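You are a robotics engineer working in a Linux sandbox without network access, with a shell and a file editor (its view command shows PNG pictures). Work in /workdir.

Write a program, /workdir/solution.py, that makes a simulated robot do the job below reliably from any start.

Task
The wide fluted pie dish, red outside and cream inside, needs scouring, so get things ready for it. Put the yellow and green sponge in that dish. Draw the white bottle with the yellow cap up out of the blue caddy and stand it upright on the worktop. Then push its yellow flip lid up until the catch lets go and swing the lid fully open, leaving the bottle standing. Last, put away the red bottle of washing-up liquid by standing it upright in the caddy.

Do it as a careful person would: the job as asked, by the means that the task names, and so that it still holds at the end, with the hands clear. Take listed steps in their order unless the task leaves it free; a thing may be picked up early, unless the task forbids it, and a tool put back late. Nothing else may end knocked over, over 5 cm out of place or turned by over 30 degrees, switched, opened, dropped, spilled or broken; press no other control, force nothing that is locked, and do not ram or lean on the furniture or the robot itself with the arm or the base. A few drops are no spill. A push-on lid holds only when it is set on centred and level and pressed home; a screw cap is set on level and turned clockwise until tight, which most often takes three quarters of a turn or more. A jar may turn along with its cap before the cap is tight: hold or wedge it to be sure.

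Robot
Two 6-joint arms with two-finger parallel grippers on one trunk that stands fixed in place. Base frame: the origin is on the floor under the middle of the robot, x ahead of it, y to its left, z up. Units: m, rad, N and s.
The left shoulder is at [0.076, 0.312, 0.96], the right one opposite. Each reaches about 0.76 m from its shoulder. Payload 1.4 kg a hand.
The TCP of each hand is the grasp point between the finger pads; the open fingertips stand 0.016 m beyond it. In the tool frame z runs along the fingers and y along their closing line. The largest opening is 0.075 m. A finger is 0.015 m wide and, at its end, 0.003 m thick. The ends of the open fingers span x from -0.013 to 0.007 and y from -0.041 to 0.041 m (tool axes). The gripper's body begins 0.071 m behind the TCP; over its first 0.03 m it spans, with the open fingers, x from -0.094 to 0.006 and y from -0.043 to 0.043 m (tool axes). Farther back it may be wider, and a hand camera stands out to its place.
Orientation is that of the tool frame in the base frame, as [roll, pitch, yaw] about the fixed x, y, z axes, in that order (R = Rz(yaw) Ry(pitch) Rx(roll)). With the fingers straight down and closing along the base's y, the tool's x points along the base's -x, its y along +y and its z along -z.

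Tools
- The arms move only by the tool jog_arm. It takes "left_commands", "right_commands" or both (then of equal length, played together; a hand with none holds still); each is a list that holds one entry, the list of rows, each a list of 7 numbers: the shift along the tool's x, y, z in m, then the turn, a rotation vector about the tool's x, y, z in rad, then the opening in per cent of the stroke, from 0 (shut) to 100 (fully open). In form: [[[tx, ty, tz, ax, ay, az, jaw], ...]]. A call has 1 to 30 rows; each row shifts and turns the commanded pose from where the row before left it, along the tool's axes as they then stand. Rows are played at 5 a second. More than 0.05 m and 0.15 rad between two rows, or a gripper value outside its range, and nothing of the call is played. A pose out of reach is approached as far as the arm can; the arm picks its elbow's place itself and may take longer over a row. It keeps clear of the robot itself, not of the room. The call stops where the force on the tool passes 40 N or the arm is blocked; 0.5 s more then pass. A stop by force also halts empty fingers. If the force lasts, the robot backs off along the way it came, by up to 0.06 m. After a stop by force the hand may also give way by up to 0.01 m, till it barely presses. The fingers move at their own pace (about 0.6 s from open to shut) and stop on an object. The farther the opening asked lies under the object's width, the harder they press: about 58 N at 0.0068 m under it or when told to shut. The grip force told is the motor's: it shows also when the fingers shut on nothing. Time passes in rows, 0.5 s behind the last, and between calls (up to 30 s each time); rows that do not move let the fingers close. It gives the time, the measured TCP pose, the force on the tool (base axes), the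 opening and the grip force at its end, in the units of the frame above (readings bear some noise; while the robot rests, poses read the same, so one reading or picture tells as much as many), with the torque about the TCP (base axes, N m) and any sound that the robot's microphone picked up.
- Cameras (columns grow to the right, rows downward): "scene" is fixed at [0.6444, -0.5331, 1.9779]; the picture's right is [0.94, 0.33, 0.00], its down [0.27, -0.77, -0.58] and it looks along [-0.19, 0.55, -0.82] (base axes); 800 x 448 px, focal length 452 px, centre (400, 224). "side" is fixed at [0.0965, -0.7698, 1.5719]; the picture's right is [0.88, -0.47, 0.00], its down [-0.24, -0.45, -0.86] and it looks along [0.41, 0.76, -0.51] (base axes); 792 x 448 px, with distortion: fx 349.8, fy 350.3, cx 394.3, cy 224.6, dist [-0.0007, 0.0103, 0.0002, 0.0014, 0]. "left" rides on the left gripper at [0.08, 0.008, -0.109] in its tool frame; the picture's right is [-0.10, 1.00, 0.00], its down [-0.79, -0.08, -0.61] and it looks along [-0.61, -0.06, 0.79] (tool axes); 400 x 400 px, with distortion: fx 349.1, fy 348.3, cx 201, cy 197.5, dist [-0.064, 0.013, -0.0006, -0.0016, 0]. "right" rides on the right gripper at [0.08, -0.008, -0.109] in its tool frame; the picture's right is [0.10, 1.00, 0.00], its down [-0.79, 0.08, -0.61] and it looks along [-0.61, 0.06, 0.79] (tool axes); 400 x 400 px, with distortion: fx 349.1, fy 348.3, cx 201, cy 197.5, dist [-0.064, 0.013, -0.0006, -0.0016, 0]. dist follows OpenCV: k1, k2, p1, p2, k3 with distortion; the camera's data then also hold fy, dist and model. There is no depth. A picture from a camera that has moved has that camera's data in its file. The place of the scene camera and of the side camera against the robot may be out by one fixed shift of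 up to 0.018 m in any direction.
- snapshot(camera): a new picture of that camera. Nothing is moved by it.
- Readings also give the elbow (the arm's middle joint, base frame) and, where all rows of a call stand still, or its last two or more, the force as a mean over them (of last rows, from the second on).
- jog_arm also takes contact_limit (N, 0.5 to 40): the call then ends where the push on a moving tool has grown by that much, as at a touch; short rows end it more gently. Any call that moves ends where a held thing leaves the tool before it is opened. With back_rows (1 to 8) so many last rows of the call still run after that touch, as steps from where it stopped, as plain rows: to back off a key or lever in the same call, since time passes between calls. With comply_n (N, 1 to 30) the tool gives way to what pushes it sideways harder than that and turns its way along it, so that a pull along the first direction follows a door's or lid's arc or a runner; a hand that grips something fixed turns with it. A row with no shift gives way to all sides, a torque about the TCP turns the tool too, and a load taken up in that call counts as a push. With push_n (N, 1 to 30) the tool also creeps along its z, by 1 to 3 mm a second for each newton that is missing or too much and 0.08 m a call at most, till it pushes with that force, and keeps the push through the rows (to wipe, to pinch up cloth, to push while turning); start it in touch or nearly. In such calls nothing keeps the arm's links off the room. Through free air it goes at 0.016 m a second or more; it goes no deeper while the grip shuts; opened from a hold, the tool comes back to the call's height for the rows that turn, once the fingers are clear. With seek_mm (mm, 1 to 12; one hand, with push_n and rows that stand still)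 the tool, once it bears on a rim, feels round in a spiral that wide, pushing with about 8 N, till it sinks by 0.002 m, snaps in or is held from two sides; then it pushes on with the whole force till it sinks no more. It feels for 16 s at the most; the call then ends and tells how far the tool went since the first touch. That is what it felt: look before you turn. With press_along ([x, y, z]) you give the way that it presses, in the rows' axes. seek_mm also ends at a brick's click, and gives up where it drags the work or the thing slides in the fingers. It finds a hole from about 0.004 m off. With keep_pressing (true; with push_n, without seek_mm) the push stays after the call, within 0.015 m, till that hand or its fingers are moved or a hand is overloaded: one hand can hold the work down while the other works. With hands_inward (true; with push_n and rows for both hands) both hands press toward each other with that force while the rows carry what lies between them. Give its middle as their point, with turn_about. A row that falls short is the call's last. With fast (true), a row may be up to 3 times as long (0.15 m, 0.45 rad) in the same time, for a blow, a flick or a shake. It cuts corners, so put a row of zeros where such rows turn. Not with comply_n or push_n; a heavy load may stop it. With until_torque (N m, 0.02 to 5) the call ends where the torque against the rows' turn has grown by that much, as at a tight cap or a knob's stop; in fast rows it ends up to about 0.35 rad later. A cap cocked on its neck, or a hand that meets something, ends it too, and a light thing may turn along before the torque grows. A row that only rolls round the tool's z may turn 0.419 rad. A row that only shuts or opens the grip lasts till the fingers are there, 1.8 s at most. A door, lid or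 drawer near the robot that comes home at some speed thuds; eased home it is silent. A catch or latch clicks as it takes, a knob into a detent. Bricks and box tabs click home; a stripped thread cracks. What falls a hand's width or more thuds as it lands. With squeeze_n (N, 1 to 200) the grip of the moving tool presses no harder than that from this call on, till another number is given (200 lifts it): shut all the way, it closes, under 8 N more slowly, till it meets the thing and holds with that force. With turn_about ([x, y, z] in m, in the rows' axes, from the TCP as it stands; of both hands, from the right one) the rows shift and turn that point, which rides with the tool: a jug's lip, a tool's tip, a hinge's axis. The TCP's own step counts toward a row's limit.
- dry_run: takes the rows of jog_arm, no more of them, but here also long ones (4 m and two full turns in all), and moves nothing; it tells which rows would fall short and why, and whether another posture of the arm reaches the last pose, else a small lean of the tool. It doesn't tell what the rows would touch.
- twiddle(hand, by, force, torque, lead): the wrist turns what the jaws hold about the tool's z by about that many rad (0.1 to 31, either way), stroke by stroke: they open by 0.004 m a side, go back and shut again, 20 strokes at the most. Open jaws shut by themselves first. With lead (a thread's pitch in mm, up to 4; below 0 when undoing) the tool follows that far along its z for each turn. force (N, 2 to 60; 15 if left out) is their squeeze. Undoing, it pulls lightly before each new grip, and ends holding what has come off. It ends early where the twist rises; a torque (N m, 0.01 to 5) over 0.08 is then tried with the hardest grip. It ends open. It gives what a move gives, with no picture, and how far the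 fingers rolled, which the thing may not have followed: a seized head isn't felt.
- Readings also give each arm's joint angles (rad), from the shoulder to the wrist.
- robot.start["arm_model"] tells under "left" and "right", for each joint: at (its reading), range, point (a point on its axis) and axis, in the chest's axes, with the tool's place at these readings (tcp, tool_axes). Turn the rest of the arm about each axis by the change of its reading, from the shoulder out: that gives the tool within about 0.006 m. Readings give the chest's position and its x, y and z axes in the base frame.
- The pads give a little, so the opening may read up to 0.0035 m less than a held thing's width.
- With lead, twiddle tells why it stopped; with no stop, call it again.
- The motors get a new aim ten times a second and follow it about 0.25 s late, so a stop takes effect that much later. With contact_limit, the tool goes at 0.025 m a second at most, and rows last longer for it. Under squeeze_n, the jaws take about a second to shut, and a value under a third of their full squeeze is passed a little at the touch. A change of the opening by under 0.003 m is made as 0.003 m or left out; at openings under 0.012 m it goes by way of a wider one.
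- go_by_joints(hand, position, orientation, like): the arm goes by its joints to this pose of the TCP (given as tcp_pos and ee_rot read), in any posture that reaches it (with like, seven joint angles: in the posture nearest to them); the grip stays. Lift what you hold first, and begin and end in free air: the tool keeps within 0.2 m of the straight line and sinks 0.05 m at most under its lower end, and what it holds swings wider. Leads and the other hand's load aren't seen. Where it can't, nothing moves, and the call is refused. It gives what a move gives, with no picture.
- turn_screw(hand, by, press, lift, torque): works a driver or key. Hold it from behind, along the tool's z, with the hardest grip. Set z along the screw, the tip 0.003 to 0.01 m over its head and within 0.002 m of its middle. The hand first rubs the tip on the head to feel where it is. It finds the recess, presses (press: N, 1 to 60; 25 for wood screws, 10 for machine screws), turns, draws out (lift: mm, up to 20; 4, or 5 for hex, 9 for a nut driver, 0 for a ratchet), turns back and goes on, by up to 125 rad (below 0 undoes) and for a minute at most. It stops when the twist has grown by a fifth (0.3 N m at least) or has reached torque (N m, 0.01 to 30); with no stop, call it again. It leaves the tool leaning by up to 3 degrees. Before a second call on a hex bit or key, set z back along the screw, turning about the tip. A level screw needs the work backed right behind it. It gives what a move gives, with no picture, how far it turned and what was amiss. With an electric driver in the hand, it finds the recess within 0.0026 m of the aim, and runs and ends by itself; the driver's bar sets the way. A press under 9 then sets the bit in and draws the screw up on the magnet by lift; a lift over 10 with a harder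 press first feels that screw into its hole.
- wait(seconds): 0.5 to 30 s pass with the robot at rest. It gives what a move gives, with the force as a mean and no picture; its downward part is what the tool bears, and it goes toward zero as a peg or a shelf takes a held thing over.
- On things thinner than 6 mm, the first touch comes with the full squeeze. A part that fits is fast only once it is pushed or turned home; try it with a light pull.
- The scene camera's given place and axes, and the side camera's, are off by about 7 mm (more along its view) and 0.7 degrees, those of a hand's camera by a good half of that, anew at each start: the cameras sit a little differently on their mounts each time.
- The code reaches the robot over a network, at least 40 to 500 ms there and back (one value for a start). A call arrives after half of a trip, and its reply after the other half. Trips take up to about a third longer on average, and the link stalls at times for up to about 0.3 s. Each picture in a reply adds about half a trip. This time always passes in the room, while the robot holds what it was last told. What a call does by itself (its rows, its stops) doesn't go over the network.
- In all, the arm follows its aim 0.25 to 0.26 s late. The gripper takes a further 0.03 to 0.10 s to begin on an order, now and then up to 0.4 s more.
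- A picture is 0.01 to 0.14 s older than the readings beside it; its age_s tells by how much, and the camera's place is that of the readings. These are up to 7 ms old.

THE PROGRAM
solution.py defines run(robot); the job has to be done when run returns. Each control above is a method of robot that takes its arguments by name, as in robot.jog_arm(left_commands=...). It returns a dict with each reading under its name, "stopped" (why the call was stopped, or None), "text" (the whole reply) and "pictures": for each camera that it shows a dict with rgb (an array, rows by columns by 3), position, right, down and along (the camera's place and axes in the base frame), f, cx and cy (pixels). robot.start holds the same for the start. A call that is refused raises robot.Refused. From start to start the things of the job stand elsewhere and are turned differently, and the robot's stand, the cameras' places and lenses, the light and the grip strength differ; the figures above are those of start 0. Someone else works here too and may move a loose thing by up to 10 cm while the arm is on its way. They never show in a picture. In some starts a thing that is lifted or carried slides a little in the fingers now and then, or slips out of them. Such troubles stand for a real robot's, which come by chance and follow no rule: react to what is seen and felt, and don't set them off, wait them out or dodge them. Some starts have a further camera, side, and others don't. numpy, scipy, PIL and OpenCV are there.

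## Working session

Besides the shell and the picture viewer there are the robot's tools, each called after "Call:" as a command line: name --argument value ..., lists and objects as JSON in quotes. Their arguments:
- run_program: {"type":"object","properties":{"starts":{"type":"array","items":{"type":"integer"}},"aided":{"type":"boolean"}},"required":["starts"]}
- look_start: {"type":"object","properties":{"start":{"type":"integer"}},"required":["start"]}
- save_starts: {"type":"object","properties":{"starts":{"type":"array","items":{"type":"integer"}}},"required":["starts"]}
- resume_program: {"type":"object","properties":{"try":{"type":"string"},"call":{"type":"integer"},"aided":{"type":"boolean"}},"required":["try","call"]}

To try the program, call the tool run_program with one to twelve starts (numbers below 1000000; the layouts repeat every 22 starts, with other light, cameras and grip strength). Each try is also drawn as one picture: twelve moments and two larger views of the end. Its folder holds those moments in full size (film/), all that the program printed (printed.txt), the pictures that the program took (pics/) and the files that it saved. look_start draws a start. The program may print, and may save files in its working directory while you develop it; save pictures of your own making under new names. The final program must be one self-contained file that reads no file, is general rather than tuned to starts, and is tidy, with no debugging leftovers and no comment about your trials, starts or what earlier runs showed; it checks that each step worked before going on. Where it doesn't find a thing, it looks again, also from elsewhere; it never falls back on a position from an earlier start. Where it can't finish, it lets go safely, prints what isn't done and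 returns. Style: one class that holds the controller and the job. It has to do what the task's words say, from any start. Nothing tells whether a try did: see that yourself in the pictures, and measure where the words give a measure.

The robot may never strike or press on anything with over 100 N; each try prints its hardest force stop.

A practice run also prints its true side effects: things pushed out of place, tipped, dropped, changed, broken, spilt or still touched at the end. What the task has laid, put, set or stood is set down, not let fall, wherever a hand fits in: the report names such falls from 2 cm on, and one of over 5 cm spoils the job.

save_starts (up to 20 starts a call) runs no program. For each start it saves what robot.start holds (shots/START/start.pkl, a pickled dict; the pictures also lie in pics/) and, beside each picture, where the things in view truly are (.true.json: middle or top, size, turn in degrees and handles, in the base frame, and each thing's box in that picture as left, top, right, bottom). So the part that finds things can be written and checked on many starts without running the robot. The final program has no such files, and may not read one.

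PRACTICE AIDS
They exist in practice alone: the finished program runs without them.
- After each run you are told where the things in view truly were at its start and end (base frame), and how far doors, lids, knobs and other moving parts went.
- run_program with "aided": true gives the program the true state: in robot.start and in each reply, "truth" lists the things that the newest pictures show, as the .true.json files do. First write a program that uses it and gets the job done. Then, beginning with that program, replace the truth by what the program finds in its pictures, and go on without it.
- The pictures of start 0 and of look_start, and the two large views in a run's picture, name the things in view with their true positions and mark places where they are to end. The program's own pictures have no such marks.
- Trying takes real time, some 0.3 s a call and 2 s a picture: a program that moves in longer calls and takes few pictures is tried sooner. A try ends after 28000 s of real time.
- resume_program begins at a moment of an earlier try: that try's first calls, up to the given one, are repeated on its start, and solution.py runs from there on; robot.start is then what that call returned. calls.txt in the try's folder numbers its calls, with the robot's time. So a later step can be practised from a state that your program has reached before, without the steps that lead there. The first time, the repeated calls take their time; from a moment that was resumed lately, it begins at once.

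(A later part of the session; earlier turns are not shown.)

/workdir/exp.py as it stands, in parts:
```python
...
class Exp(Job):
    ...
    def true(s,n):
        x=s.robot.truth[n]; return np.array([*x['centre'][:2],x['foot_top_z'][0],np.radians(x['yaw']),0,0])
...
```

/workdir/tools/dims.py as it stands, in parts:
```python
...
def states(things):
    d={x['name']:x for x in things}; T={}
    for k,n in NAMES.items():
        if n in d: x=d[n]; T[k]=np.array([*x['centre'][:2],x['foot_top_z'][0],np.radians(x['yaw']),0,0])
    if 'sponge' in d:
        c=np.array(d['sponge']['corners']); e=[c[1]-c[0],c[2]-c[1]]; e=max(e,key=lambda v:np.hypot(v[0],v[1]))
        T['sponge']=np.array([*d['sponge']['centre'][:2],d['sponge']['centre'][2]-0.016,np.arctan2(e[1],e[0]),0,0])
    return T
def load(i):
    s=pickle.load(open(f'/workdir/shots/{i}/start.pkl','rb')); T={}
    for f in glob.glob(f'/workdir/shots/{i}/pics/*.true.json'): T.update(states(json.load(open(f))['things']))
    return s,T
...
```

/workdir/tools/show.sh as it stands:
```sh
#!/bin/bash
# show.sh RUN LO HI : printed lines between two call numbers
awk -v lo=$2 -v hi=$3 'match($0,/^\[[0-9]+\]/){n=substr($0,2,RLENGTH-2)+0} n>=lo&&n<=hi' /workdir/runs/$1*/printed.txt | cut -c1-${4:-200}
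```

```bash
cd /workdir && tools/show.sh 021_start14 0 200 230; tail -30 runs/021_start14/printed.txt | cut -c1-250; ls runs/021_start14
```

```text
  calib left False (0,0,0,0,0,0)
  calib right True (-5,-1,-1,1,-1,2)
[1] 2.0 L get_ready>line p=(269,299,1000) hp=0,80 e=(-1,-2,0) 0.3d aim=(-1,1,-1) w=0.0 gap=74.9
[2] 6.4 L get_ready>swing p=(319,300,1303) hp=-0,-10 e=(-1,0,3) 0.5d aim=(-1,-0,-3) w=0.0 gap=74.9
  calib left True (4,2,2,-0,-0,2)
[4] 9.1 L get_ready>swing p=(282,302,1181) hp=0,30 e=(2,2,1) 0.8d aim=(-0,-2,-0) w=0.0 gap=74.9
[5] 11.1 R get_ready>line p=(270,-461,999) hp=-0,80 e=(-0,1,-1) 0.2d aim=(1,3,1) w=0.0 gap=74.9
[6] 13.6 R get_ready>swing p=(276,-301,1181) hp=-0,30 e=(-4,-1,1) 0.3d aim=(2,1,4) w=0.0 gap=74.9
[7] survey  unsure [] w(0.542,0.100,0.923,-90)(1,5) r(0.396,-0.276,0.923,-69)(-1,11) c(0.600,0.191,0.923,-90)(-0,6) d(0.692,-0.270,0.923,-90)(-4,13) s(0.403,-0.032,0.923,73)(-0,9)
      TRUE d(0.696,-0.283,0.923,12) c(0.600,0.185,0.923,-90) w(0.541,0.095,0.927,-90) r(0.397,-0.287,0.923,-70) s(0.403,-0.041,0.923,-107) tilts [] lid -0.0
[8] 20.8 R register>travel>swing p=(299,-287,1192) hp=3,46 e=(1,-4,-5) 1.3d aim=(0,-1,2) w=0.0 gap=74.9
[9] sight R red bottle (0.397,-0.290,0.915,-69) reach 0.08 lean [ 0.4 -0.3] sup 0.80  offset (1,-15,-8) vs true (0,-3,-8) 1
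[10] 24.5 R register>park>travel>swing p=(278,-301,1181) hp=-1,30 e=(-2,-1,1) 0.6d aim=(-2,-1,-3) w=0.0 gap=74.9
[11] survey  unsure [] w(0.540,0.102,0.927,-90)(-1,7) r(0.396,-0.275,0.923,-70)(-1,12) c(0.600,0.191,0.923,-90)(-0,6) d(0.692,-0.270,0.923,-90)(-4,13) s(0.403,-0.032,0.923,73)(-0,9)
      TRUE d(0.696,-0.283,0.923,12) c(0.600,0.185,0.923,-90) w(0.541,0.095,0.927,-90) r(0.397,-0.287,0.923,-70) s(0.403,-0.041,0.923,-107) tilts [] lid -0.0
Next: put the sponge in the dish
  plan (('red bottle', 'right', 'worktop'), ('sponge', 'right', 'dish')) [-0.202  0.139  0.     0.     0.549 -0.086  0.     0.     0.849  2.069  0.983 -0.029  0.018  0.    -0.01   0.193  0.01   0.043] margin 25 cost 0.83
[12] 47.0 R pick_up>close_in>travel>swing p=(307,-270,1126) hp=-11,8 e=(1,2,2) 0.7d aim=(-1,1,-1) w=0.0 gap=74.9
[13] sight R red bottle (0.408,-0.289,0.914,-69) reach 0.06 lean [0.1 1.4] sup 0.94  offset (12,-14,-9) vs true (11,-2,-9) 1
[14] 50.0 R pick_up>close_in>line p=(370,-281,1114) hp=-12,8 e=(4,-0,-3) 0.6d aim=(-1,0,7) w=0.0 gap=74.9
[15] sight R red bottle (0.405,-0.290,0.916,-65) reach 0.025 lean [0.6 2.8] sup 0.91  offset (9,-15,-7) vs true (8,-3,-7) 5
[16] 53.1 R pick_up>close_in>line p=(404,-291,1112) hp=-12,8 e=(-2,-1,0) 0.1d aim=(3,1,6) w=0.0 gap=74.9
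[17] 54.9 R jaws (0, 200) gap=29.7 force=53.9 e=(-1,-0,1)
[18] 57.0 R pick_up>line p=(404,-287,1133) hp=-11,9 e=(-2,3,-4) 0.8d aim=(4,1,50) w=0.0 gap=29.7
  !!stopped 19 stopped in row 4 (right hand): the held thing left the tool; the commanded pose is now the measured one
[20] 59.6 R pick_up>line p=(407,-289,1194) hp=-11,1 e=(0,0,-0) 0.1d aim=(0,-0,0) w=5.6 gap=0.0
Trouble: the right arm stopped: stopped in row 4 (right hand): the held thing left the tool; the commanded pose is now the measured one
[21] 61.4 R jaws (0.075,) gap=74.9 force=0.1 e=(0,0,-0)
[22] 63.9 R recover>let_go>line p=(318,-272,1197) hp=-11,1 e=(-1,-0,1) 0.7d aim=(-1,-0,-4) w=0.0 gap=74.9
[23] 66.2 R recover>let_go>park>travel>swing p=(282,-299,1179) hp=-0,31 e=(2,1,-1) 0.5d aim=(-1,-1,0) w=0.0 gap=74.9
[24] 67.5 L jaws (0.075,) gap=74.9 force=0.1 e=(1,2,3)
[25] survey  unsure [] w(0.540,0.102,0.927,-90)(-1,7) r(0.398,-0.279,0.923,-70)(-1,12) c(0.600,0.191,0.923,-90)(-0,6) d(0.692,-0.270,0.923,-90)(-4,13) s(0.402,-0.032,0.923,74)(-1,9)
      TRUE d(0.696,-0.283,0.923,12) c(0.600,0.185,0.923,-90) w(0.541,0.095,0.927,-90) r(0.399,-0.291,0.923,-71) s(0.403,-0.041,0.923,-107) tilts [] lid -0.0
Next: put the sponge in the dish
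  plan (('red bottle', 'right', 'worktop'), ('sponge', 'right', 'dish')) [-0.294  0.196  0.     0.     0.558 -0.086  0.     0.     0.944  1.059  0.959 -0.01   0.016  0.    -0.011  0.203  0.009  0.013] margin 25 cost 0.86
[26] 83.8 R pick_up>close_in>travel>swing p=(318,-266,1132) hp=-17,11 e=(-1,0,1) 0.1d aim=(-0,1,-1) w=0.0 gap=74.9
[27] sight R red bottle (0.408,-0.295,0.918,-71) reach 0.06 lean [0.1 0.6] sup 0.96  offset (10,-16,-5) vs true (9,-4,-5) 0
[28] 86.8 R pick_up>close_in>line p=(367,-283,1123) hp=-17,11 e=(0,-1,0) 0.4d aim=(1,-1,-3) w=0.0 gap=74.9
[29] sight R red bottle (0.406,-0.294,0.917,-69) reach 0.025 lean [0.7 1.8] sup 0.78  offset (8,-15,-6) vs true (7,-3,-6) 2
[30] 89.8 R pick_up>close_in>line p=(406,-296,1108) hp=-17,12 e=(-1,-1,-4) 0.5d aim=(3,-0,7) w=0.0 gap=74.9
[31] 91.5 R jaws (0, 200) gap=29.7 force=54.1 e=(-1,-1,-3)
[32] 93.7 R pick_up>line p=(405,-294,1132) hp=-17,12 e=(-2,0,-6) 0.6d aim=(5,1,47) w=0.0 gap=29.7
[33] 95.2 R pick_up>line p=(407,-297,1157) hp=-17,11 e=(-0,-3,0) 0.3d aim=(4,-0,45) w=5.0 gap=29.7
  follow off 2 offset (8,-13,-6)
[34] survey [] unsure ['red bottle'] w(0.540,0.102,0.927,-90)(-1,7) r(0.398,-0.285,0.923,-69)(-1,9) c(0.600,0.191,0.923,-90)(-0,6) d(0.692,-0.270,0.923,-90)(-4,13) s(0.402,-0.032,0.923,74)(-1,9)
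      TRUE d(0.696,-0.283,0.923,12) c(0.600,0.185,0.923,-90) w(0.541,0.095,0.927,-90) r(0.399,-0.294,0.970,-71) s(0.403,-0.041,0.923,-107) tilts [] lid -0.0
  replan (('red bottle', 'right', 'worktop'), ('sponge', 'right', 'dish')) [-1.155  0.014  0.     0.     0.556 -0.086  0.     0.     0.936  0.808  0.961 -0.005  0.017 -0.    -0.011  0.184  0.016 -0.012] margin 25 cost 0.86
[35] 102.8 R set_down>travel>swing p=(563,-100,1160) hp=54,11 e=(-1,-1,3) 0.4d aim=(3,1,50) w=5.0 gap=29.4
  follow off 4 offset (9,-9,-6)
[36] survey [] unsure ['red bottle'] w(0.540,0.102,0.927,-90)(-1,7) r(0.555,-0.091,0.923,1)(-1,11) c(0.600,0.191,0.923,-90)(-0,6) d(0.692,-0.270,0.923,-90)(-4,13) s(0.402,-0.032,0.923,74)(-1,9)
      TRUE d(0.696,-0.283,0.923,12) c(0.600,0.185,0.923,-90) w(0.541,0.095,0.927,-90) r(0.556,-0.102,0.970,-3) s(0.403,-0.041,0.923,-107) tilts [('washi', 1)] lid -0.0
[37] 105.3 R set_down>line p=(565,-101,1141) hp=53,12 e=(1,-2,-1) 0.6d aim=(2,-0,48) w=5.0 gap=28.7
[38] 107.1 R set_down>line p=(564,-96,1119) hp=54,11 e=(-1,3,-1) 0.5d aim=(-1,5,47) w=5.0 gap=28.7
[39] 109.0 R set_down>line p=(568,-98,1115) hp=54,9 e=(3,1,18) 2.5d aim=(3,-4,5) w=5.0 gap=28.7
[40] 110.8 R set_down>line p=(565,-97,1114) hp=54,11 e=(1,2,-1) 0.2d aim=(1,2,3) w=5.0 gap=28.7
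[41] 113.0 R jaws (0.075,) gap=74.5 force=0.0 e=(1,2,-1)
[42] 115.5 R set_down>let_go>line p=(515,-170,1128) hp=54,12 e=(3,0,-5) 0.5d aim=(-5,-2,2) w=0.0 gap=74.5
[43] 118.3 R set_down>let_go>park>travel>swing p=(280,-301,1174) hp=-0,31 e=(-0,-1,-6) 0.7d aim=(-4,-1,3) w=0.0 gap=74.5
[44] survey  unsure [] w(0.540,0.102,0.927,-90)(-1,7) r(0.551,-0.097,0.923,-7)(-3,11) c(0.600,0.191,0.923,-90)(-0,6) d(0.694,-0.271,0.923,-90)(-2,12) s(0.402,-0.032,0.923,73)(-1,9)
      TRUE d(0.696,-0.283,0.923,12) c(0.600,0.185,0.923,-90) w(0.541,0.095,0.927,-90) r(0.554,-0.108,0.923,-5) s(0.403,-0.041,0.923,-107) tilts [] lid -0.0
Next: put the sponge in the dish
  plan (('sponge', 'right', 'dish'),) [ 1.461  0.955 -0.015  0.018 -0.    -0.01   0.195  0.015 -0.015] margin 25 cost 0.85
[45] 124.7 R pick_up>close_in>travel>swing p=(390,-108,1018) hp=71,54 e=(0,2,4) 1.0d aim=(3,5,1) w=0.0 gap=74.5
[46] sight R sponge (0.404,-0.036,0.916,72) reach 0.06 lean [-1.  2.] sup 0.99  offset (2,-4,-7) vs true (1,5,-7) -1
[47] 127.6 R pick_up>close_in>line p=(393,-76,974) hp=74,55 e=(1,1,0) 0.4d aim=(-1,1,-5) w=0.0 gap=74.5
[48] sight R sponge (0.406,-0.036,0.917,72) reach 0.025 lean [-0.6  1.5] sup 0.56  offset (3,-5,-6) vs true (3,5,-6) -1
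[49] 130.0 R pick_up>close_in>line p=(401,-51,938) hp=73,55 e=(1,2,1) 0.2d aim=(-2,-1,-6) w=0.0 gap=74.5
[50] 132.7 R jaws (0, 10) gap=54.6 force=6.3 e=(-4,4,-1)
[51] 135.0 R pick_up>line p=(402,-54,963) hp=72,55 e=(2,-1,1) 0.5d aim=(1,-0,8) w=0.0 gap=46.5
[52] 136.6 R pick_up>line p=(399,-50,986) hp=73,54 e=(-1,3,3) 0.4d aim=(-1,1,5) w=0.0 gap=46.5
[53] survey [] unsure ['sponge'] w(0.540,0.102,0.927,-90)(-1,7) r(0.551,-0.097,0.923,-7)(-3,11) c(0.600,0.191,0.923,-90)(-0,6) d(0.694,-0.271,0.923,-90)(-2,12) s(0.401,-0.029,0.923,72)(0,11)
      TRUE d(0.696,-0.283,0.923,12) c(0.600,0.185,0.923,-90) w(0.541,0.095,0.927,-90) r(0.554,-0.108,0.923,-5) s(0.401,-0.040,0.970,-107) tilts [] lid -0.0
  replan (('sponge', 'right', 'dish'),) [-0.054  1.585 -0.    -0.    -0.    -0.01   0.178  0.013  0.002] margin 24 cost 0.68
[54] 143.3 R set_down>travel>swing p=(654,-274,1025) hp=1,44 e=(1,2,5) 0.3d aim=(2,-1,-5) w=0.0 gap=46.5
[55] survey [] unsure ['sponge'] w(0.540,0.102,0.927,-90)(-1,7) r(0.551,-0.097,0.923,-7)(-3,11) c(0.600,0.191,0.923,-90)(-0,6) d(0.694,-0.271,0.923,-90)(-2,12) s(0.672,-0.269,0.923,0)(11,6)
      TRUE d(0.696,-0.283,0.923,12) c(0.600,0.185,0.923,-90) w(0.541,0.095,0.927,-90) r(0.554,-0.108,0.923,-5) s(0.661,-0.275,1.012,-176) tilts [] lid -0.0
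[56] 145.0 R set_down>settle p=(658,-275,1024) hp=2,43 e=(5,1,4) 1.2d aim=(-2,-2,3) w=0.0 gap=46.5
[57] 146.2 R set_down>settle p=(650,-276,1011) hp=2,46 e=(-4,-0,-9) 1.6d aim=(-2,-3,8) w=0.0 gap=46.5
[58] 147.7 R set_down>line p=(660,-276,997) hp=1,44 e=(2,-0,1) 0.6d aim=(-1,-3,7) w=0.0 gap=46.5
[59] 149.5 R set_down>line p=(666,-275,968) hp=2,43 e=(2,1,6) 1.2d aim=(-0,-2,-7) w=0.0 gap=46.5
[60] 151.6 R set_down>line p=(670,-276,948) hp=2,42 e=(4,-1,13) 2.0d aim=(-3,-2,-14) w=0.0 gap=46.5
[61] 153.3 R set_down>line p=(666,-275,952) hp=2,44 e=(-0,1,5) 0.5d aim=(-1,-1,-4) w=0.0 gap=46.5
[62] 155.2 R jaws (0.075,) gap=74.5 force=0.0 e=(-1,1,5)
[63] 157.8 R set_down>let_go>line p=(600,-277,1007) hp=2,45 e=(-2,0,-4) 0.2d aim=(-3,-0,6) w=0.0 gap=74.5
[64] 161.0 R set_down>let_go>park>travel>swing p=(279,-299,1180) hp=0,29 e=(-1,1,-0) 1.1d aim=(-3,-1,-2) w=0.0 gap=74.5
[65] survey  unsure [] w(0.540,0.102,0.927,-90)(-1,7) r(0.552,-0.098,0.923,-8)(-2,10) c(0.600,0.191,0.923,-90)(-0,6) d(0.694,-0.271,0.923,-90)(-2,12) s(0.664,-0.255,0.939,-1)(-10,21)
      TRUE d(0.696,-0.283,0.923,12) c(0.600,0.185,0.923,-90) w(0.541,0.095,0.927,-90) r(0.554,-0.108,0.923,-5) s(0.674,-0.276,0.930,-179) tilts [] lid -0.0
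Next: stand the white bottle on the worktop
  plan (('white bottle', 'left', 'worktop'),) [-0.494  0.124  0.     0.     0.44  -0.151  0.     0.    -0.086] margin 20 cost 0.53
[66] 167.8 L pick_up>close_in>travel>swing p=(460,132,1133) hp=-28,7 e=(1,0,-2) 0.4d aim=(-1,-5,-8) w=0.0 gap=74.9
[67] sight L white bottle (0.540,0.094,0.930,-91) reach 0.06 lean [ 2.6 -0.8] sup 0.86  offset (-0,-8,3) vs true (-1,-1,3) -1
[68] 170.6 L pick_up>close_in>line p=(504,114,1138) hp=-28,6 e=(2,-1,6) 0.7d aim=(-0,-4,-2) w=0.0 gap=74.9
[69] sight L white bottle (0.541,0.096,0.929,-90) reach 0.025 lean [ 2.9 -0.4] sup 0.85  offset (1,-7,2) vs true (-0,1,2) -0
[70] 173.5 L pick_up>close_in>line p=(542,96,1126) hp=-28,7 e=(0,1,1) 0.3d aim=(-0,-6,-2) w=0.0 gap=74.9
[71] 175.0 L jaws (0, 200) gap=38.8 force=54.7 e=(2,0,3)
  !!stopped 72 stopped in row 7 (left hand): the held thing left the tool; the commanded pose is now the measured one
[73] 178.0 L pick_up>line p=(537,98,1228) hp=-28,-6 e=(0,0,0) 0.0d aim=(-0,-1,0) w=0.0 gap=0.0
Trouble: the left arm stopped: stopped in row 7 (left hand): the held thing left the tool; the commanded pose is now the measured one
[74] 179.4 R jaws (0.075,) gap=74.5 force=0.1 e=(-1,2,-1)
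[75] 181.1 L jaws (0.075,) gap=74.9 force=0.1 e=(0,0,-0)
[76] 183.6 L recover>let_go>line p=(457,141,1219) hp=-27,-6 e=(-1,3,0) 0.3d aim=(-2,0,-2) w=0.0 gap=74.9
[77] 187.0 L recover>let_go>park>travel>swing p=(280,300,1182) hp=0,30 e=(-0,-0,2) 0.4d aim=(-3,2,1) w=0.0 gap=74.9
[78] survey  unsure [] w(0.536,0.111,0.927,-90)(-1,7) r(0.552,-0.098,0.923,-8)(-2,10) c(0.600,0.191,0.923,-90)(-0,6) d(0.694,-0.271,0.923,-90)(-2,12) s(0.667,-0.261,0.931,-1)(-7,15)
      TRUE d(0.696,-0.283,0.923,12) c(0.600,0.185,0.923,-90) w(0.537,0.104,0.927,-95) r(0.554,-0.108,0.923,-5) s(0.674,-0.276,0.930,-179) tilts [] lid -0.0
Next: stand the white bottle on the worktop
  plan (('white bottle', 'left', 'worktop'),) [-0.529  0.135  0.     0.     0.44  -0.155  0.     0.    -0.114] margin 23 cost 0.46
[79] 193.8 L pick_up>close_in>travel>swing p=(457,149,1136) hp=-31,8 e=(0,-2,-2) 0.4d aim=(1,-1,-3) w=0.0 gap=74.9
[80] sight L white bottle (0.536,0.104,0.930,-94) reach 0.06 lean [ 2.9 -0.4] sup 0.86  offset (-0,-7,3) vs true (-1,-0,3) 1
[81] 196.9 L pick_up>close_in>line p=(497,125,1128) hp=-30,8 e=(-1,-0,-4) 0.7d aim=(2,-1,3) w=0.0 gap=74.9
[82] sight L white bottle (0.537,0.104,0.929,-94) reach 0.025 lean [ 2.8 -0.6] sup 0.83  offset (1,-7,2) vs true (0,0,2) 1
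[83] 199.7 L pick_up>close_in>line p=(537,103,1124) hp=-30,8 e=(-1,-0,-1) 0.5d aim=(3,-1,3) w=0.0 gap=74.9
[84] 201.4 L jaws (0, 200) gap=39.2 force=53.8 e=(-1,-0,-1)
[85] 203.5 L pick_up>line p=(537,106,1144) hp=-30,9 e=(-1,2,-6) 1.3d aim=(-1,0,85) w=0.0 gap=39.2
[86] 206.4 L pick_up>line p=(537,104,1282) hp=-30,7 e=(-1,1,7) 1.2d aim=(-9,3,70) w=7.0 gap=38.8
[87] survey [] unsure ['white bottle'] w(0.539,0.111,0.923,-94)(2,8) r(0.552,-0.098,0.923,-8)(-2,10) c(0.600,0.191,0.923,-90)(-0,6) d(0.694,-0.271,0.923,-90)(-2,12) s(0.667,-0.261,0.931,-1)(-7,15)
      TRUE d(0.696,-0.283,0.923,12) c(0.600,0.185,0.923,-90) w(0.537,0.103,1.080,-94) r(0.554,-0.108,0.923,-5) s(0.674,-0.276,0.930,-179) tilts [('cream', 1)] lid 0.3
  replan (('white bottle', 'left', 'worktop'),) [-1.686  0.262  0.     0.     0.44  -0.148  0.     0.    -0.065] margin 32 cost 0.35
[88] 214.0 L set_down>travel>swing p=(440,-155,1166) hp=-4,8 e=(-2,-0,0) 0.3d aim=(-1,6,55) w=6.8 gap=38.8
[89] survey [] unsure ['white bottle'] w(0.438,-0.149,0.923,-68)(3,7) r(0.552,-0.098,0.923,-8)(-2,10) c(0.600,0.191,0.923,-90)(-0,6) d(0.694,-0.271,0.923,-90)(-2,12) s(0.667,-0.261,0.931,-1)(-7,15)
      TRUE d(0.696,-0.283,0.923,12) c(0.600,0.185,0.923,-90) w(0.435,-0.156,0.957,-67) r(0.554,-0.108,0.923,-5) s(0.674,-0.276,0.930,-179) tilts [('cream', 3)] lid 0.4
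[90] 216.5 L set_down>line p=(444,-157,1144) hp=-3,8 e=(2,-2,-7) 0.5d aim=(-2,13,68) w=6.8 gap=38.8
[91] 218.0 L set_down>line p=(443,-157,1132) hp=-3,7 e=(2,-2,3) 0.9d aim=(-1,10,58) w=6.8 gap=38.8
[92] 219.9 L set_down>line p=(443,-155,1129) hp=-3,6 e=(1,-0,23) 3.6d aim=(1,5,15) w=6.8 gap=38.8
[93] 221.9 L set_down>line p=(444,-159,1128) hp=-3,7 e=(3,-4,-1) 1.7d aim=(-0,2,-2) w=6.8 gap=38.8
[94] 223.4 L jaws (0.075,) gap=74.9 force=0.2 e=(2,-2,-3)
[95] 225.9 L set_down>let_go>line p=(354,-151,1138) hp=-3,8 e=(1,-1,-3) 0.3d aim=(-3,3,5) w=0.0 gap=74.9
[96] 230.8 L set_down>let_go>park>travel>swing p=(278,299,1182) hp=0,29 e=(-2,-1,2) 0.7d aim=(-1,1,-3) w=0.0 gap=74.9
[97] survey  unsure [] w(0.436,-0.151,0.923,-68)(-1,9) r(0.552,-0.098,0.923,-8)(-2,10) c(0.600,0.191,0.923,-90)(-0,6) d(0.694,-0.271,0.923,-90)(-2,12) s(0.667,-0.260,0.931,-0)(-7,16)
      TRUE d(0.696,-0.283,0.923,12) c(0.600,0.185,0.923,-90) w(0.437,-0.160,0.923,-66) r(0.554,-0.108,0.923,-5) s(0.674,-0.276,0.930,-179) tilts [] lid -0.0
Next: open the flip lid
  lid choice [0.13  0.052 0.247] margin 34
[98] 236.3 L open_lid>close_in>travel>swing p=(387,-37,1060) hp=-68,3 e=(1,-2,-2) 0.2d aim=(-2,0,-4) w=0.0 gap=74.9
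[99] sight L white bottle (0.436,-0.160,0.929,-67) reach 0.06 lean [ 0.8 -3.4] sup 0.81  offset (-0,-9,6) vs true (-1,0,6) -1
[100] 238.9 L open_lid>close_in>line p=(405,-82,1065) hp=-66,3 e=(2,1,1) 0.3d aim=(1,-2,-1) w=0.0 gap=74.9
[101] sight L white bottle (0.438,-0.160,0.929,-67) reach 0.025 lean [ 0.7 -3.3] sup 0.80  offset (1,-9,6) vs true (1,0,6) -1
[102] 242.3 L open_lid>close_in>line p=(438,-151,1060) hp=-66,3 e=(3,2,1) 0.6d aim=(-1,-3,-2) w=0.0 gap=74.9
[103] 243.8 L jaws (0, 200) gap=45.5 force=53.6 e=(2,1,1)
[104] 245.5 R jaws (0,) gap=0.0 force=41.6 e=(-1,2,-1)
[105] 249.5 R open_lid>travel>swing p=(354,-198,1125) hp=37,-0 e=(6,-0,-2) 0.6d aim=(-5,-2,-5) w=0.0 gap=0.0
[106] sight R white bottle (0.450,-0.161,0.916,-69) reach 0.05 lean [0.7 3.3] sup 0.96  offset (14,-10,-7) vs true (11,-1,-7) -3
[107] 252.6 R open_lid>pop_lid>line p=(406,-179,1119) hp=37,0 e=(-0,3,4) 0.5d aim=(-1,-1,1) w=0.0 gap=0.0
[108] 253.8 R open_lid>pop_lid>settle p=(406,-182,1119) hp=37,-1 e=(-0,-0,4) 0.6d aim=(-3,-2,-8) w=0.0 gap=0.0
[109] 254.9 R open_lid>pop_lid>settle p=(408,-181,1116) hp=37,-0 e=(2,1,1) 0.2d aim=(-5,-1,-7) w=0.0 gap=0.0
[110] sight R white bottle (0.451,-0.159,0.917,-68) reach 0.012 lean [0.4 2.9] sup 1.00  offset (15,-8,-6) vs true (12,1,-6) -2
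[111] 257.6 R open_lid>pop_lid>line p=(420,-176,1117) hp=37,0 e=(-0,-1,1) 0.1d aim=(-1,0,0) w=0.0 gap=0.0
[112] 262.6 R open_lid>pop_lid p=(413,-172,1190) hp=39,-12 e=(-8,2,68) 14.9d aim=(-4,-1,4) w=0.0 gap=0.0
[113] 264.1 R open_lid>pop_lid>line p=(390,-193,1187) hp=39,-13 e=(4,1,-2) 0.7d aim=(-5,-3,-4) w=0.0 gap=0.0
[114] 266.2 R open_lid>line p=(388,-188,1132) hp=38,-1 e=(1,1,5) 1.9d aim=(-4,-1,-7) w=0.0 gap=0.0
[115] sight R white bottle (0.454,-0.158,0.916,-67) reach 0.012 lean [0.2 3.1] sup 0.89 lid 50/44.2 offset (18,-7,-7) vs true (13,1,-7) -1
[116] 270.5 R open_lid>swing_lid>line p=(420,-174,1146) hp=38,11 e=(-3,-1,4) 0.7d aim=(-1,-0,-3) w=0.0 gap=0.0
[117] 275.1 R open_lid>swing_lid p=(480,-147,1146) hp=38,24 e=(-4,-1,12) 1.1d aim=(-1,-1,-18) w=0.0 gap=0.0
[118] 277.2 R open_lid>swing_lid>line p=(455,-162,1172) hp=38,26 e=(4,-1,-6) 1.4d aim=(-6,-2,2) w=0.0 gap=0.0
[119] 279.5 R open_lid>swing_lid>line p=(406,-182,1154) hp=38,1 e=(2,1,-3) 0.8d aim=(-6,-2,-3) w=0.0 gap=0.0
[120] 281.0 R open_lid>line p=(389,-187,1126) hp=38,0 e=(-1,1,-0) 0.4d aim=(-5,-3,-4) w=0.0 gap=0.0
[121] sight R white bottle (0.454,-0.159,0.917,-66) reach 0.012 lean [0.1 4. ] sup 0.94 lid 150/150.0 offset (18,-8,-6) vs true (13,-0,-6) 0
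[122] 283.9 R open_lid>line p=(363,-201,1136) hp=38,-0 e=(0,1,-0) 0.3d aim=(-5,-2,-6) w=0.0 gap=0.0
[123] 287.9 R open_lid>park>travel>swing p=(276,-300,1177) hp=-0,30 e=(-4,-0,-3) 0.2d aim=(-5,-1,1) w=0.0 gap=0.0
[124] 289.8 R jaws (0.075,) gap=74.5 force=0.0 e=(-5,-0,-3)
[125] 291.3 L jaws (0.075,) gap=74.9 force=0.0 e=(3,1,1)
[126] 293.7 L open_lid>let_go>line p=(402,-69,1060) hp=-67,3 e=(3,0,-4) 0.7d aim=(-2,3,6) w=0.0 gap=74.9
[127] 297.6 L open_lid>let_go>park>travel>swing p=(279,300,1182) hp=1,29 e=(-1,-0,3) 1.4d aim=(-3,3,3) w=0.0 gap=74.9
[128] survey  unsure [] w(0.438,-0.149,0.923,-66)(-1,11) r(0.552,-0.098,0.923,-7)(-2,10) c(0.600,0.191,0.923,-90)(-0,6) d(0.695,-0.271,0.923,-90)(-1,12) s(0.668,-0.261,0.931,-2)(-6,15)
      TRUE d(0.696,-0.283,0.923,12) c(0.600,0.185,0.923,-90) w(0.439,-0.160,0.923,-66) r(0.554,-0.108,0.923,-5) s(0.674,-0.276,0.930,-179) tilts [] lid 150.0
Next: stand the red bottle in the caddy
  plan (('red bottle', 'left', 'caddy'),) [-0.92   0.245  0.     0.    -0.1   -0.064  0.047  0.     0.528] margin 9 cost 1.26
[129] 313.3 L pick_up>close_in>travel>swing p=(495,-32,1146) hp=-53,14 e=(-2,2,-2) 0.4d aim=(4,-3,3) w=0.0 gap=74.9
[130] sight L red bottle (0.554,-0.108,0.929,-8) reach 0.06 lean [ 1.  -2.6] sup 0.86  offset (2,-11,6) vs true (-0,-0,6) -3
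[131] 316.4 L pick_up>close_in>line p=(528,-75,1139) hp=-53,14 e=(1,-1,3) 0.7d aim=(0,-1,-4) w=0.0 gap=74.9
[132] sight L red bottle (0.556,-0.110,0.930,-8) reach 0.025 lean [ 1.2 -2.3] sup 0.79  offset (4,-12,7) vs true (2,-2,7) -3
[133] 319.5 L pick_up>close_in>line p=(557,-111,1127) hp=-53,14 e=(0,-1,1) 0.8d aim=(0,-0,-4) w=0.0 gap=74.9
[134] 321.3 L jaws (0, 200) gap=29.7 force=53.8 e=(1,-1,1)
[135] 323.4 L pick_up>line p=(558,-112,1147) hp=-52,14 e=(1,-2,-3) 0.3d aim=(-1,-0,62) w=0.0 gap=29.7
  !!stopped 136 stopped in row 4 (left hand): the held thing left the tool; the commanded pose is now the measured one
[137] 326.5 L pick_up>line p=(555,-108,1234) hp=-52,4 e=(0,0,-0) 0.0d aim=(-0,-0,0) w=4.8 gap=0.0
Trouble: the left arm stopped: stopped in row 4 (left hand): the held thing left the tool; the commanded pose is now the measured one
[138] 327.8 R jaws (0.075,) gap=74.5 force=0.0 e=(-5,-0,-1)
[139] 329.6 L jaws (0.075,) gap=74.5 force=0.0 e=(0,0,-1)
[140] 331.9 L recover>let_go>line p=(501,-36,1239) hp=-51,5 e=(2,2,-2) 0.4d aim=(-3,3,6) w=0.0 gap=74.5
[141] 334.9 L recover>let_go>park>travel>swing p=(276,301,1181) hp=0,30 e=(-4,1,1) 0.6d aim=(-1,1,-4) w=0.0 gap=74.5
[142] survey  unsure [] w(0.458,-0.178,0.923,-66)(43,-15) r(0.460,-0.042,0.923,61)(-4,176) c(0.600,0.191,0.923,-90)(-0,6) d(0.695,-0.271,0.923,-90)(-2,13) s(0.674,-0.265,0.931,-1)(-3,13)
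      TRUE d(0.697,-0.284,0.923,12) c(0.600,0.185,0.923,-90) w(0.415,-0.163,0.923,-107) r(0.464,-0.218,0.921,160) s(0.677,-0.278,0.930,-179) tilts [('washi', 90)] lid 150.0
Next: stand the red bottle in the caddy
  plan (('red bottle', 'left', 'caddy'),) [-0.791  0.262  0.     0.    -0.099 -0.063  0.013  0.    -0.077] margin 33 cost 0.32
[143] 341.8 L pick_up>close_in>travel>swing p=(400,6,1149) hp=-46,15 e=(-1,-5,-2) 0.8d aim=(0,0,-6) w=0.0 gap=74.5
[144] sight L red bottle (0.466,-0.116,0.894,60) reach 0.06 lean [ 2.2 -3.9] sup 0.24  offset (4,-12,7) vs true (2,102,-27) 80
Trouble: the left camera does not show the red bottle where it should be
[145] 344.4 R jaws (0.075,) gap=74.5 force=0.0 e=(-5,-0,-1)
[146] 345.7 L jaws (0.075,) gap=74.5 force=0.0 e=(-1,-5,-2)
[147] 348.0 L recover>let_go>line p=(339,75,1175) hp=-45,15 e=(-0,2,2) 0.2d aim=(-2,2,-4) w=0.0 gap=74.5
[148] 350.4 L recover>let_go>park>travel>swing p=(280,299,1185) hp=0,29 e=(0,-1,5) 1.0d aim=(-3,2,2) w=0.0 gap=74.5
[149] survey  unsure ['red bottle'] w(0.459,-0.178,0.923,-66)(44,-15) r(0.460,-0.042,0.923,61)(-4,176) c(0.600,0.191,0.923,-90)(-0,6) d(0.695,-0.271,0.923,-90)(-2,13) s(0.674,-0.265,0.931,-2)(-3,13)
      TRUE d(0.697,-0.284,0.923,12) c(0.600,0.185,0.923,-90) w(0.415,-0.163,0.923,-107) r(0.464,-0.218,0.921,160) s(0.677,-0.278,0.930,-179) tilts [('washi', 90)] lid 150.0
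[149] 350.4 R take_stock>look_for>travel>swing p=(275,-300,1179) hp=0,30 e=(-5,-0,-1) 0.2d aim=(-4,-1,-1) w=0.0 gap=74.5
Trouble: a pose is out of reach of the right arm
[150] 355.3 R jaws (0.075,) gap=74.5 force=0.1 e=(-5,-0,-1)
[151] 356.8 L jaws (0.075,) gap=74.5 force=0.0 e=(0,-1,5)
[152] survey  unsure ['red bottle'] w(0.459,-0.178,0.923,-66)(44,-15) r(0.460,-0.042,0.923,61)(-4,176) c(0.600,0.191,0.923,-90)(-0,6) d(0.695,-0.271,0.923,-90)(-2,13) s(0.674,-0.264,0.931,-3)(-3,14)
      TRUE d(0.697,-0.284,0.923,12) c(0.600,0.185,0.923,-90) w(0.415,-0.163,0.923,-107) r(0.464,-0.218,0.921,160) s(0.677,-0.278,0.930,-179) tilts [('washi', 90)] lid 150.0
[152] 356.8 R take_stock>look_for>travel>swing p=(275,-300,1179) hp=0,30 e=(-5,-0,-1) 0.2d aim=(-4,-1,-1) w=0.0 gap=74.5
Trouble: a pose is out of reach of the right arm
too many troubles
[135] 323.4 L pick_up>line p=(558,-112,1147) hp=-52,14 e=(1,-2,-3) 0.3d aim=(-1,-0,62) w=0.0 gap=29.7
  !!stopped 136 stopped in row 4 (left hand): the held thing left the tool; the commanded pose is now the measured one
[137] 326.5 L pick_up>line p=(555,-108,1234) hp=-52,4 e=(0,0,-0) 0.0d aim=(-0,-0,0) w=4.8 gap=0.0
Trouble: the left arm stopped: stopped in row 4 (left hand): the held thing left the tool; the commanded pose is now the measured one
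[138] 327.8 R jaws (0.075,) gap=74.5 force=0.0 e=(-5,-0,-1)
[139] 329.6 L jaws (0.075,) gap=74.5 force=0.0 e=(0,0,-1)
[140] 331.9 L recover>let_go>line p=(501,-36,1239) hp=-51,5 e=(2,2,-2) 0.4d aim=(-3,3,6) w=0.0 gap=74.5
[141] 334.9 L recover>let_go>park>travel>swing p=(276,301,1181) hp=0,30 e=(-4,1,1) 0.6d aim=(-1,1,-4) w=0.0 gap=74.5
[142] survey  unsure [] w(0.458,-0.178,0.923,-66)(43,-15) r(0.460,-0.042,0.923,61)(-4,176) c(0.600,0.191,0.923,-90)(-0,6) d(0.695,-0.271,0.923,-90)(-2,13) s(0.674,-0.265,0.931,-1)(-3,13)
      TRUE d(0.697,-0.284,0.923,12) c(0.600,0.185,0.923,-90) w(0.415,-0.163,0.923,-107) r(0.464,-0.218,0.921,160) s(0.677,-0.278,0.930,-179) tilts [('washi', 90)] lid 150.0
Next: stand the red bottle in the caddy
  plan (('red bottle', 'left', 'caddy'),) [-0.791  0.262  0.     0.    -0.099 -0.063  0.013  0.    -0.077] margin 33 cost 0.32
[143] 341.8 L pick_up>close_in>travel>swing p=(400,6,1149) hp=-46,15 e=(-1,-5,-2) 0.8d aim=(0,0,-6) w=0.0 gap=74.5
[144] sight L red bottle (0.466,-0.116,0.894,60) reach 0.06 lean [ 2.2 -3.9] sup 0.24  offset (4,-12,7) vs true (2,102,-27) 80
Trouble: the left camera does not show the red bottle where it should be
[145] 344.4 R jaws (0.075,) gap=74.5 force=0.0 e=(-5,-0,-1)
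[146] 345.7 L jaws (0.075,) gap=74.5 force=0.0 e=(-1,-5,-2)
[147] 348.0 L recover>let_go>line p=(339,75,1175) hp=-45,15 e=(-0,2,2) 0.2d aim=(-2,2,-4) w=0.0 gap=74.5
[148] 350.4 L recover>let_go>park>travel>swing p=(280,299,1185) hp=0,29 e=(0,-1,5) 1.0d aim=(-3,2,2) w=0.0 gap=74.5
[149] survey  unsure ['red bottle'] w(0.459,-0.178,0.923,-66)(44,-15) r(0.460,-0.042,0.923,61)(-4,176) c(0.600,0.191,0.923,-90)(-0,6) d(0.695,-0.271,0.923,-90)(-2,13) s(0.674,-0.265,0.931,-2)(-3,13)
      TRUE d(0.697,-0.284,0.923,12) c(0.600,0.185,0.923,-90) w(0.415,-0.163,0.923,-107) r(0.464,-0.218,0.921,160) s(0.677,-0.278,0.930,-179) tilts [('washi', 90)] lid 150.0
[149] 350.4 R take_stock>look_for>travel>swing p=(275,-300,1179) hp=0,30 e=(-5,-0,-1) 0.2d aim=(-4,-1,-1) w=0.0 gap=74.5
Trouble: a pose is out of reach of the right arm
[150] 355.3 R jaws (0.075,) gap=74.5 force=0.1 e=(-5,-0,-1)
[151] 356.8 L jaws (0.075,) gap=74.5 force=0.0 e=(0,-1,5)
[152] survey  unsure ['red bottle'] w(0.459,-0.178,0.923,-66)(44,-15) r(0.460,-0.042,0.923,61)(-4,176) c(0.600,0.191,0.923,-90)(-0,6) d(0.695,-0.271,0.923,-90)(-2,13) s(0.674,-0.264,0.931,-3)(-3,14)
      TRUE d(0.697,-0.284,0.923,12) c(0.600,0.185,0.923,-90) w(0.415,-0.163,0.923,-107) r(0.464,-0.218,0.921,160) s(0.677,-0.278,0.930,-179) tilts [('washi', 90)] lid 150.0
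[152] 356.8 R take_stock>look_for>travel>swing p=(275,-300,1179) hp=0,30 e=(-5,-0,-1) 0.2d aim=(-4,-1,-1) w=0.0 gap=74.5
Trouble: a pose is out of reach of the right arm
too many troubles
calls.txt
film
film.png
log.pkl
pics
printed.txt
solution.py
states.pkl
```

```bash
cd /workdir && cat tools/dims.py tools/s2.py tools/ed.py; ls runs/021_start34/pics; cat runs/021_start34/printed.txt | cut -c1-220 | head -12; export OMP_NUM_THREADS=1; python3 - <<'E'
import sys; sys.path[:0]=['/workdir','/workdir/tools']
from dims import *
import json,glob
for s in range(22):
    f=glob.glob(f'/workdir/shots/{s}/pics/*scene.true.json')[0]
    t=json.load(open(f)); t=t['things'] if isinstance(t,dict) else t
    T=states(t)
    print(s,*[f"{k[0]}({v[0]:.2f},{v[1]:.2f},{np.degrees(v[3]):.0f})" for k,v in T.items()])
E
```

```text
import sys,pickle,json,time,glob; sys.path[:0]=['/workdir/tools','/workdir']
from job import *; from mont import mont
np.set_printoptions(precision=4,suppress=True,linewidth=200)
NAMES=dict(dish='pie dish',caddy='carry caddy',white='cream cleaner',red='washing-up liquid')
def states(things):
    d={x['name']:x for x in things}; T={}
    for k,n in NAMES.items():
        if n in d: x=d[n]; T[k]=np.array([*x['centre'][:2],x['foot_top_z'][0],np.radians(x['yaw']),0,0])
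    if 'sponge' in d:
        c=np.array(d['sponge']['corners']); e=[c[1]-c[0],c[2]-c[1]]; e=max(e,key=lambda v:np.hypot(v[0],v[1]))
        T['sponge']=np.array([*d['sponge']['centre'][:2],d['sponge']['centre'][2]-0.016,np.arctan2(e[1],e[0]),0,0])
    return T
def load(i):
    s=pickle.load(open(f'/workdir/shots/{i}/start.pkl','rb')); T={}
    for f in glob.glob(f'/workdir/shots/{i}/pics/*.true.json'): T.update(states(json.load(open(f))['things']))
    return s,T
def draw(v,items,sc=1):
    rgb=v.rgb.copy(); rgb[...,0]+=50*(1-v.clear)
    im=cv2.resize(rgb.clip(0,255).astype(np.uint8),None,fx=sc,fy=sc,interpolation=cv2.INTER_CUBIC)
    for shape,st in items:
        sp,n,_=outline(v,shape,st)
        for u in (project(v,placed(st,sp))+0.5)*sc-0.5: cv2.circle(im,(round(u[0]),round(u[1])),1,(0,255,0),-1)
    return im
from dims import *
class R:
    class Refused(Exception): pass
KEY=dict(white='white bottle',red='red bottle')
for i in range(int(sys.argv[1]),int(sys.argv[2])):
    st,T=load(i); r=R(); r.start=st; j=Job(r); j.picture=lambda c:st['pictures'][c]
    t=time.time(); ok={h:j.calibrate(h,st['pictures'][h]) for h in BASE}; t1=time.time()
    j.survey(); t2=time.time()
    o=[]
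    for k in T:
        n=KEY.get(k,k)
        if n in j.things:
            e=j.things[n]-T[k]; o.append(f"{k}({e[0]*1e3:3.0f},{e[1]*1e3:3.0f},{np.degrees(wrap(e[3],np.pi)) if k!='dish' else 0:3.0f})")
        else: o.append(k+' MISSING')
    print(i,[ (ok[h],np.round(j.arms[h].mount[:3]*1e3,1).tolist()) for h in BASE],*o,f'{t1-t:.1f} {t2-t1:.1f}',flush=True)
def sub(f,a,b):
    f='/workdir/src/'+f if '/' not in f else f
    s=open(f).read(); assert s.count(a)==1,(f,a,s.count(a)); open(f,'w').write(s.replace(a,b))
000_left.json
000_left.png
000_right.json
000_right.png
000_scene.json
000_scene.png
000_side.json
000_side.png
006_scene.json
006_scene.png
010_scene.json
010_scene.png
014_scene.json
014_scene.png
018_scene.json
018_scene.png
022_scene.json
022_scene.png
026_scene.json
026_scene.png
  calib left True (2,2,3,-1,1,2)
  calib right True (3,-3,-5,-1,1,2)
[1] 2.2 L get_ready>line p=(270,462,1000) hp=1,80 e=(-0,-1,0) 0.4d aim=(-0,-1,0) w=0.0 gap=74.9
[2] 4.9 L get_ready>swing p=(279,300,1182) hp=0,30 e=(-1,-0,3) 0.4d aim=(-0,-0,3) w=0.0 gap=74.9
[3] 7.5 R get_ready>line p=(270,-380,1003) hp=-1,80 e=(0,-2,3) 0.6d aim=(0,1,3) w=0.0 gap=74.9
[4] 10.7 R get_ready>swing p=(278,-301,1180) hp=-0,30 e=(-1,-1,-0) 0.2d aim=(-0,1,5) w=0.0 gap=74.9
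[5] survey  unsure ['sponge'] w(0.499,0.121,0.923,-90)(-6,-29) r(0.446,-0.299,0.923,-22)(-8,-30) c(0.562,0.220,0.923,-90)(-2,-20) d(0.653,-0.177,0.923,-90)(1,-37)
      TRUE d(0.652,-0.140,0.923,-174) c(0.564,0.240,0.923,-90) w(0.505,0.150,0.927,-90) r(0.454,-0.269,0.923,164) s(0.441,-0.105,0.923,159) tilts [] lid -0.0
[5] 10.7 R take_stock>look_for>travel>swing p=(278,-301,1180) hp=-0,30 e=(-1,-1,-0) 0.2d aim=(-0,1,5) w=0.0 gap=74.9
Trouble: a pose is out of reach of the right arm
[6] 18.4 R jaws (0.075,) gap=74.9 force=0.0 e=(-1,-1,0)
[7] 19.9 L jaws (0.075,) gap=74.9 force=0.1 e=(-2,-0,3)
0 d(0.66,-0.10,-92) c(0.56,0.24,-90) w(0.50,0.15,-90) r(0.46,-0.25,-48) s(0.46,-0.03,122)
1 d(0.65,-0.17,-88) c(0.60,0.29,-90) w(0.54,0.20,-90) r(0.42,-0.19,-99) s(0.41,-0.03,133)
2 d(0.67,-0.19,-123) c(0.60,0.19,-90) w(0.54,0.10,-90) r(0.42,-0.25,-22) s(0.43,-0.09,-104)
3 d(0.70,-0.15,-156) c(0.60,0.32,-90) w(0.54,0.23,-90) r(0.41,-0.20,142) s(0.44,-0.04,-177)
4 d(0.67,-0.09,-162) c(0.55,0.29,-90) w(0.49,0.20,-90) r(0.42,-0.19,-167) s(0.45,0.02,107)
5 d(0.68,-0.30,107) c(0.60,0.22,-90) w(0.54,0.13,-90) r(0.43,-0.29,172) s(0.41,-0.08,163)
6 d(0.74,-0.34,-94) c(0.60,0.19,-90) w(0.54,0.10,-90) r(0.51,-0.25,34) s(0.41,-0.12,-146)
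7 d(0.70,-0.07,6) c(0.60,0.29,-90) w(0.54,0.20,-90) r(0.51,-0.25,93) s(0.41,0.07,115)
8 d(0.67,-0.34,-97) c(0.60,0.17,-90) w(0.54,0.07,-90) r(0.43,-0.23,68) s(0.44,-0.11,-113)
9 d(0.67,-0.25,93) c(0.55,0.24,-90) w(0.49,0.15,-90) r(0.47,-0.32,81) s(0.43,-0.07,-119)
10 d(0.71,-0.22,17) c(0.60,0.22,-90) w(0.54,0.13,-90) r(0.43,-0.24,-61) s(0.48,-0.11,149)
11 d(0.70,-0.29,-80) c(0.60,0.17,-90) w(0.54,0.09,-90) r(0.51,-0.33,-106) s(0.49,-0.11,112)
12 d(0.65,-0.14,-174) c(0.56,0.24,-90) w(0.51,0.15,-90) r(0.45,-0.27,164) s(0.44,-0.10,159)
13 d(0.70,-0.29,81) c(0.60,0.20,-90) w(0.54,0.11,-90) r(0.46,-0.27,-152) s(0.48,-0.08,-159)
14 d(0.70,-0.28,12) c(0.60,0.18,-90) w(0.54,0.10,-90) r(0.40,-0.29,-70) s(0.40,-0.04,-107)
15 d(0.64,-0.47,-173) c(0.55,0.04,-90) w(0.49,-0.05,-90) r(0.43,-0.47,-130) s(0.41,-0.26,119)
16 d(0.67,-0.25,7) c(0.57,0.14,-90) w(0.51,0.05,-90) r(0.48,-0.26,-78) s(0.44,-0.12,-159)
17 d(0.67,-0.28,-82) c(0.55,0.19,-90) w(0.49,0.10,-90) r(0.45,-0.29,-122) s(0.44,-0.07,-146)
18 d(0.68,-0.20,90) c(0.60,0.29,-90) w(0.54,0.20,-90) r(0.42,-0.16,-121) s(0.42,-0.02,-94)
19 d(0.64,-0.25,0) c(0.54,0.24,-90) w(0.48,0.15,-90) r(0.47,-0.18,-92) s(0.45,-0.03,96)
20 d(0.71,-0.00,84) c(0.53,0.34,-90) w(0.47,0.25,-90) r(0.43,-0.20,-150) s(0.43,0.02,131)
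21 d(0.65,-0.32,85) c(0.60,0.18,-90) w(0.54,0.09,-90) r(0.46,-0.25,61) s(0.41,-0.06,93)
```

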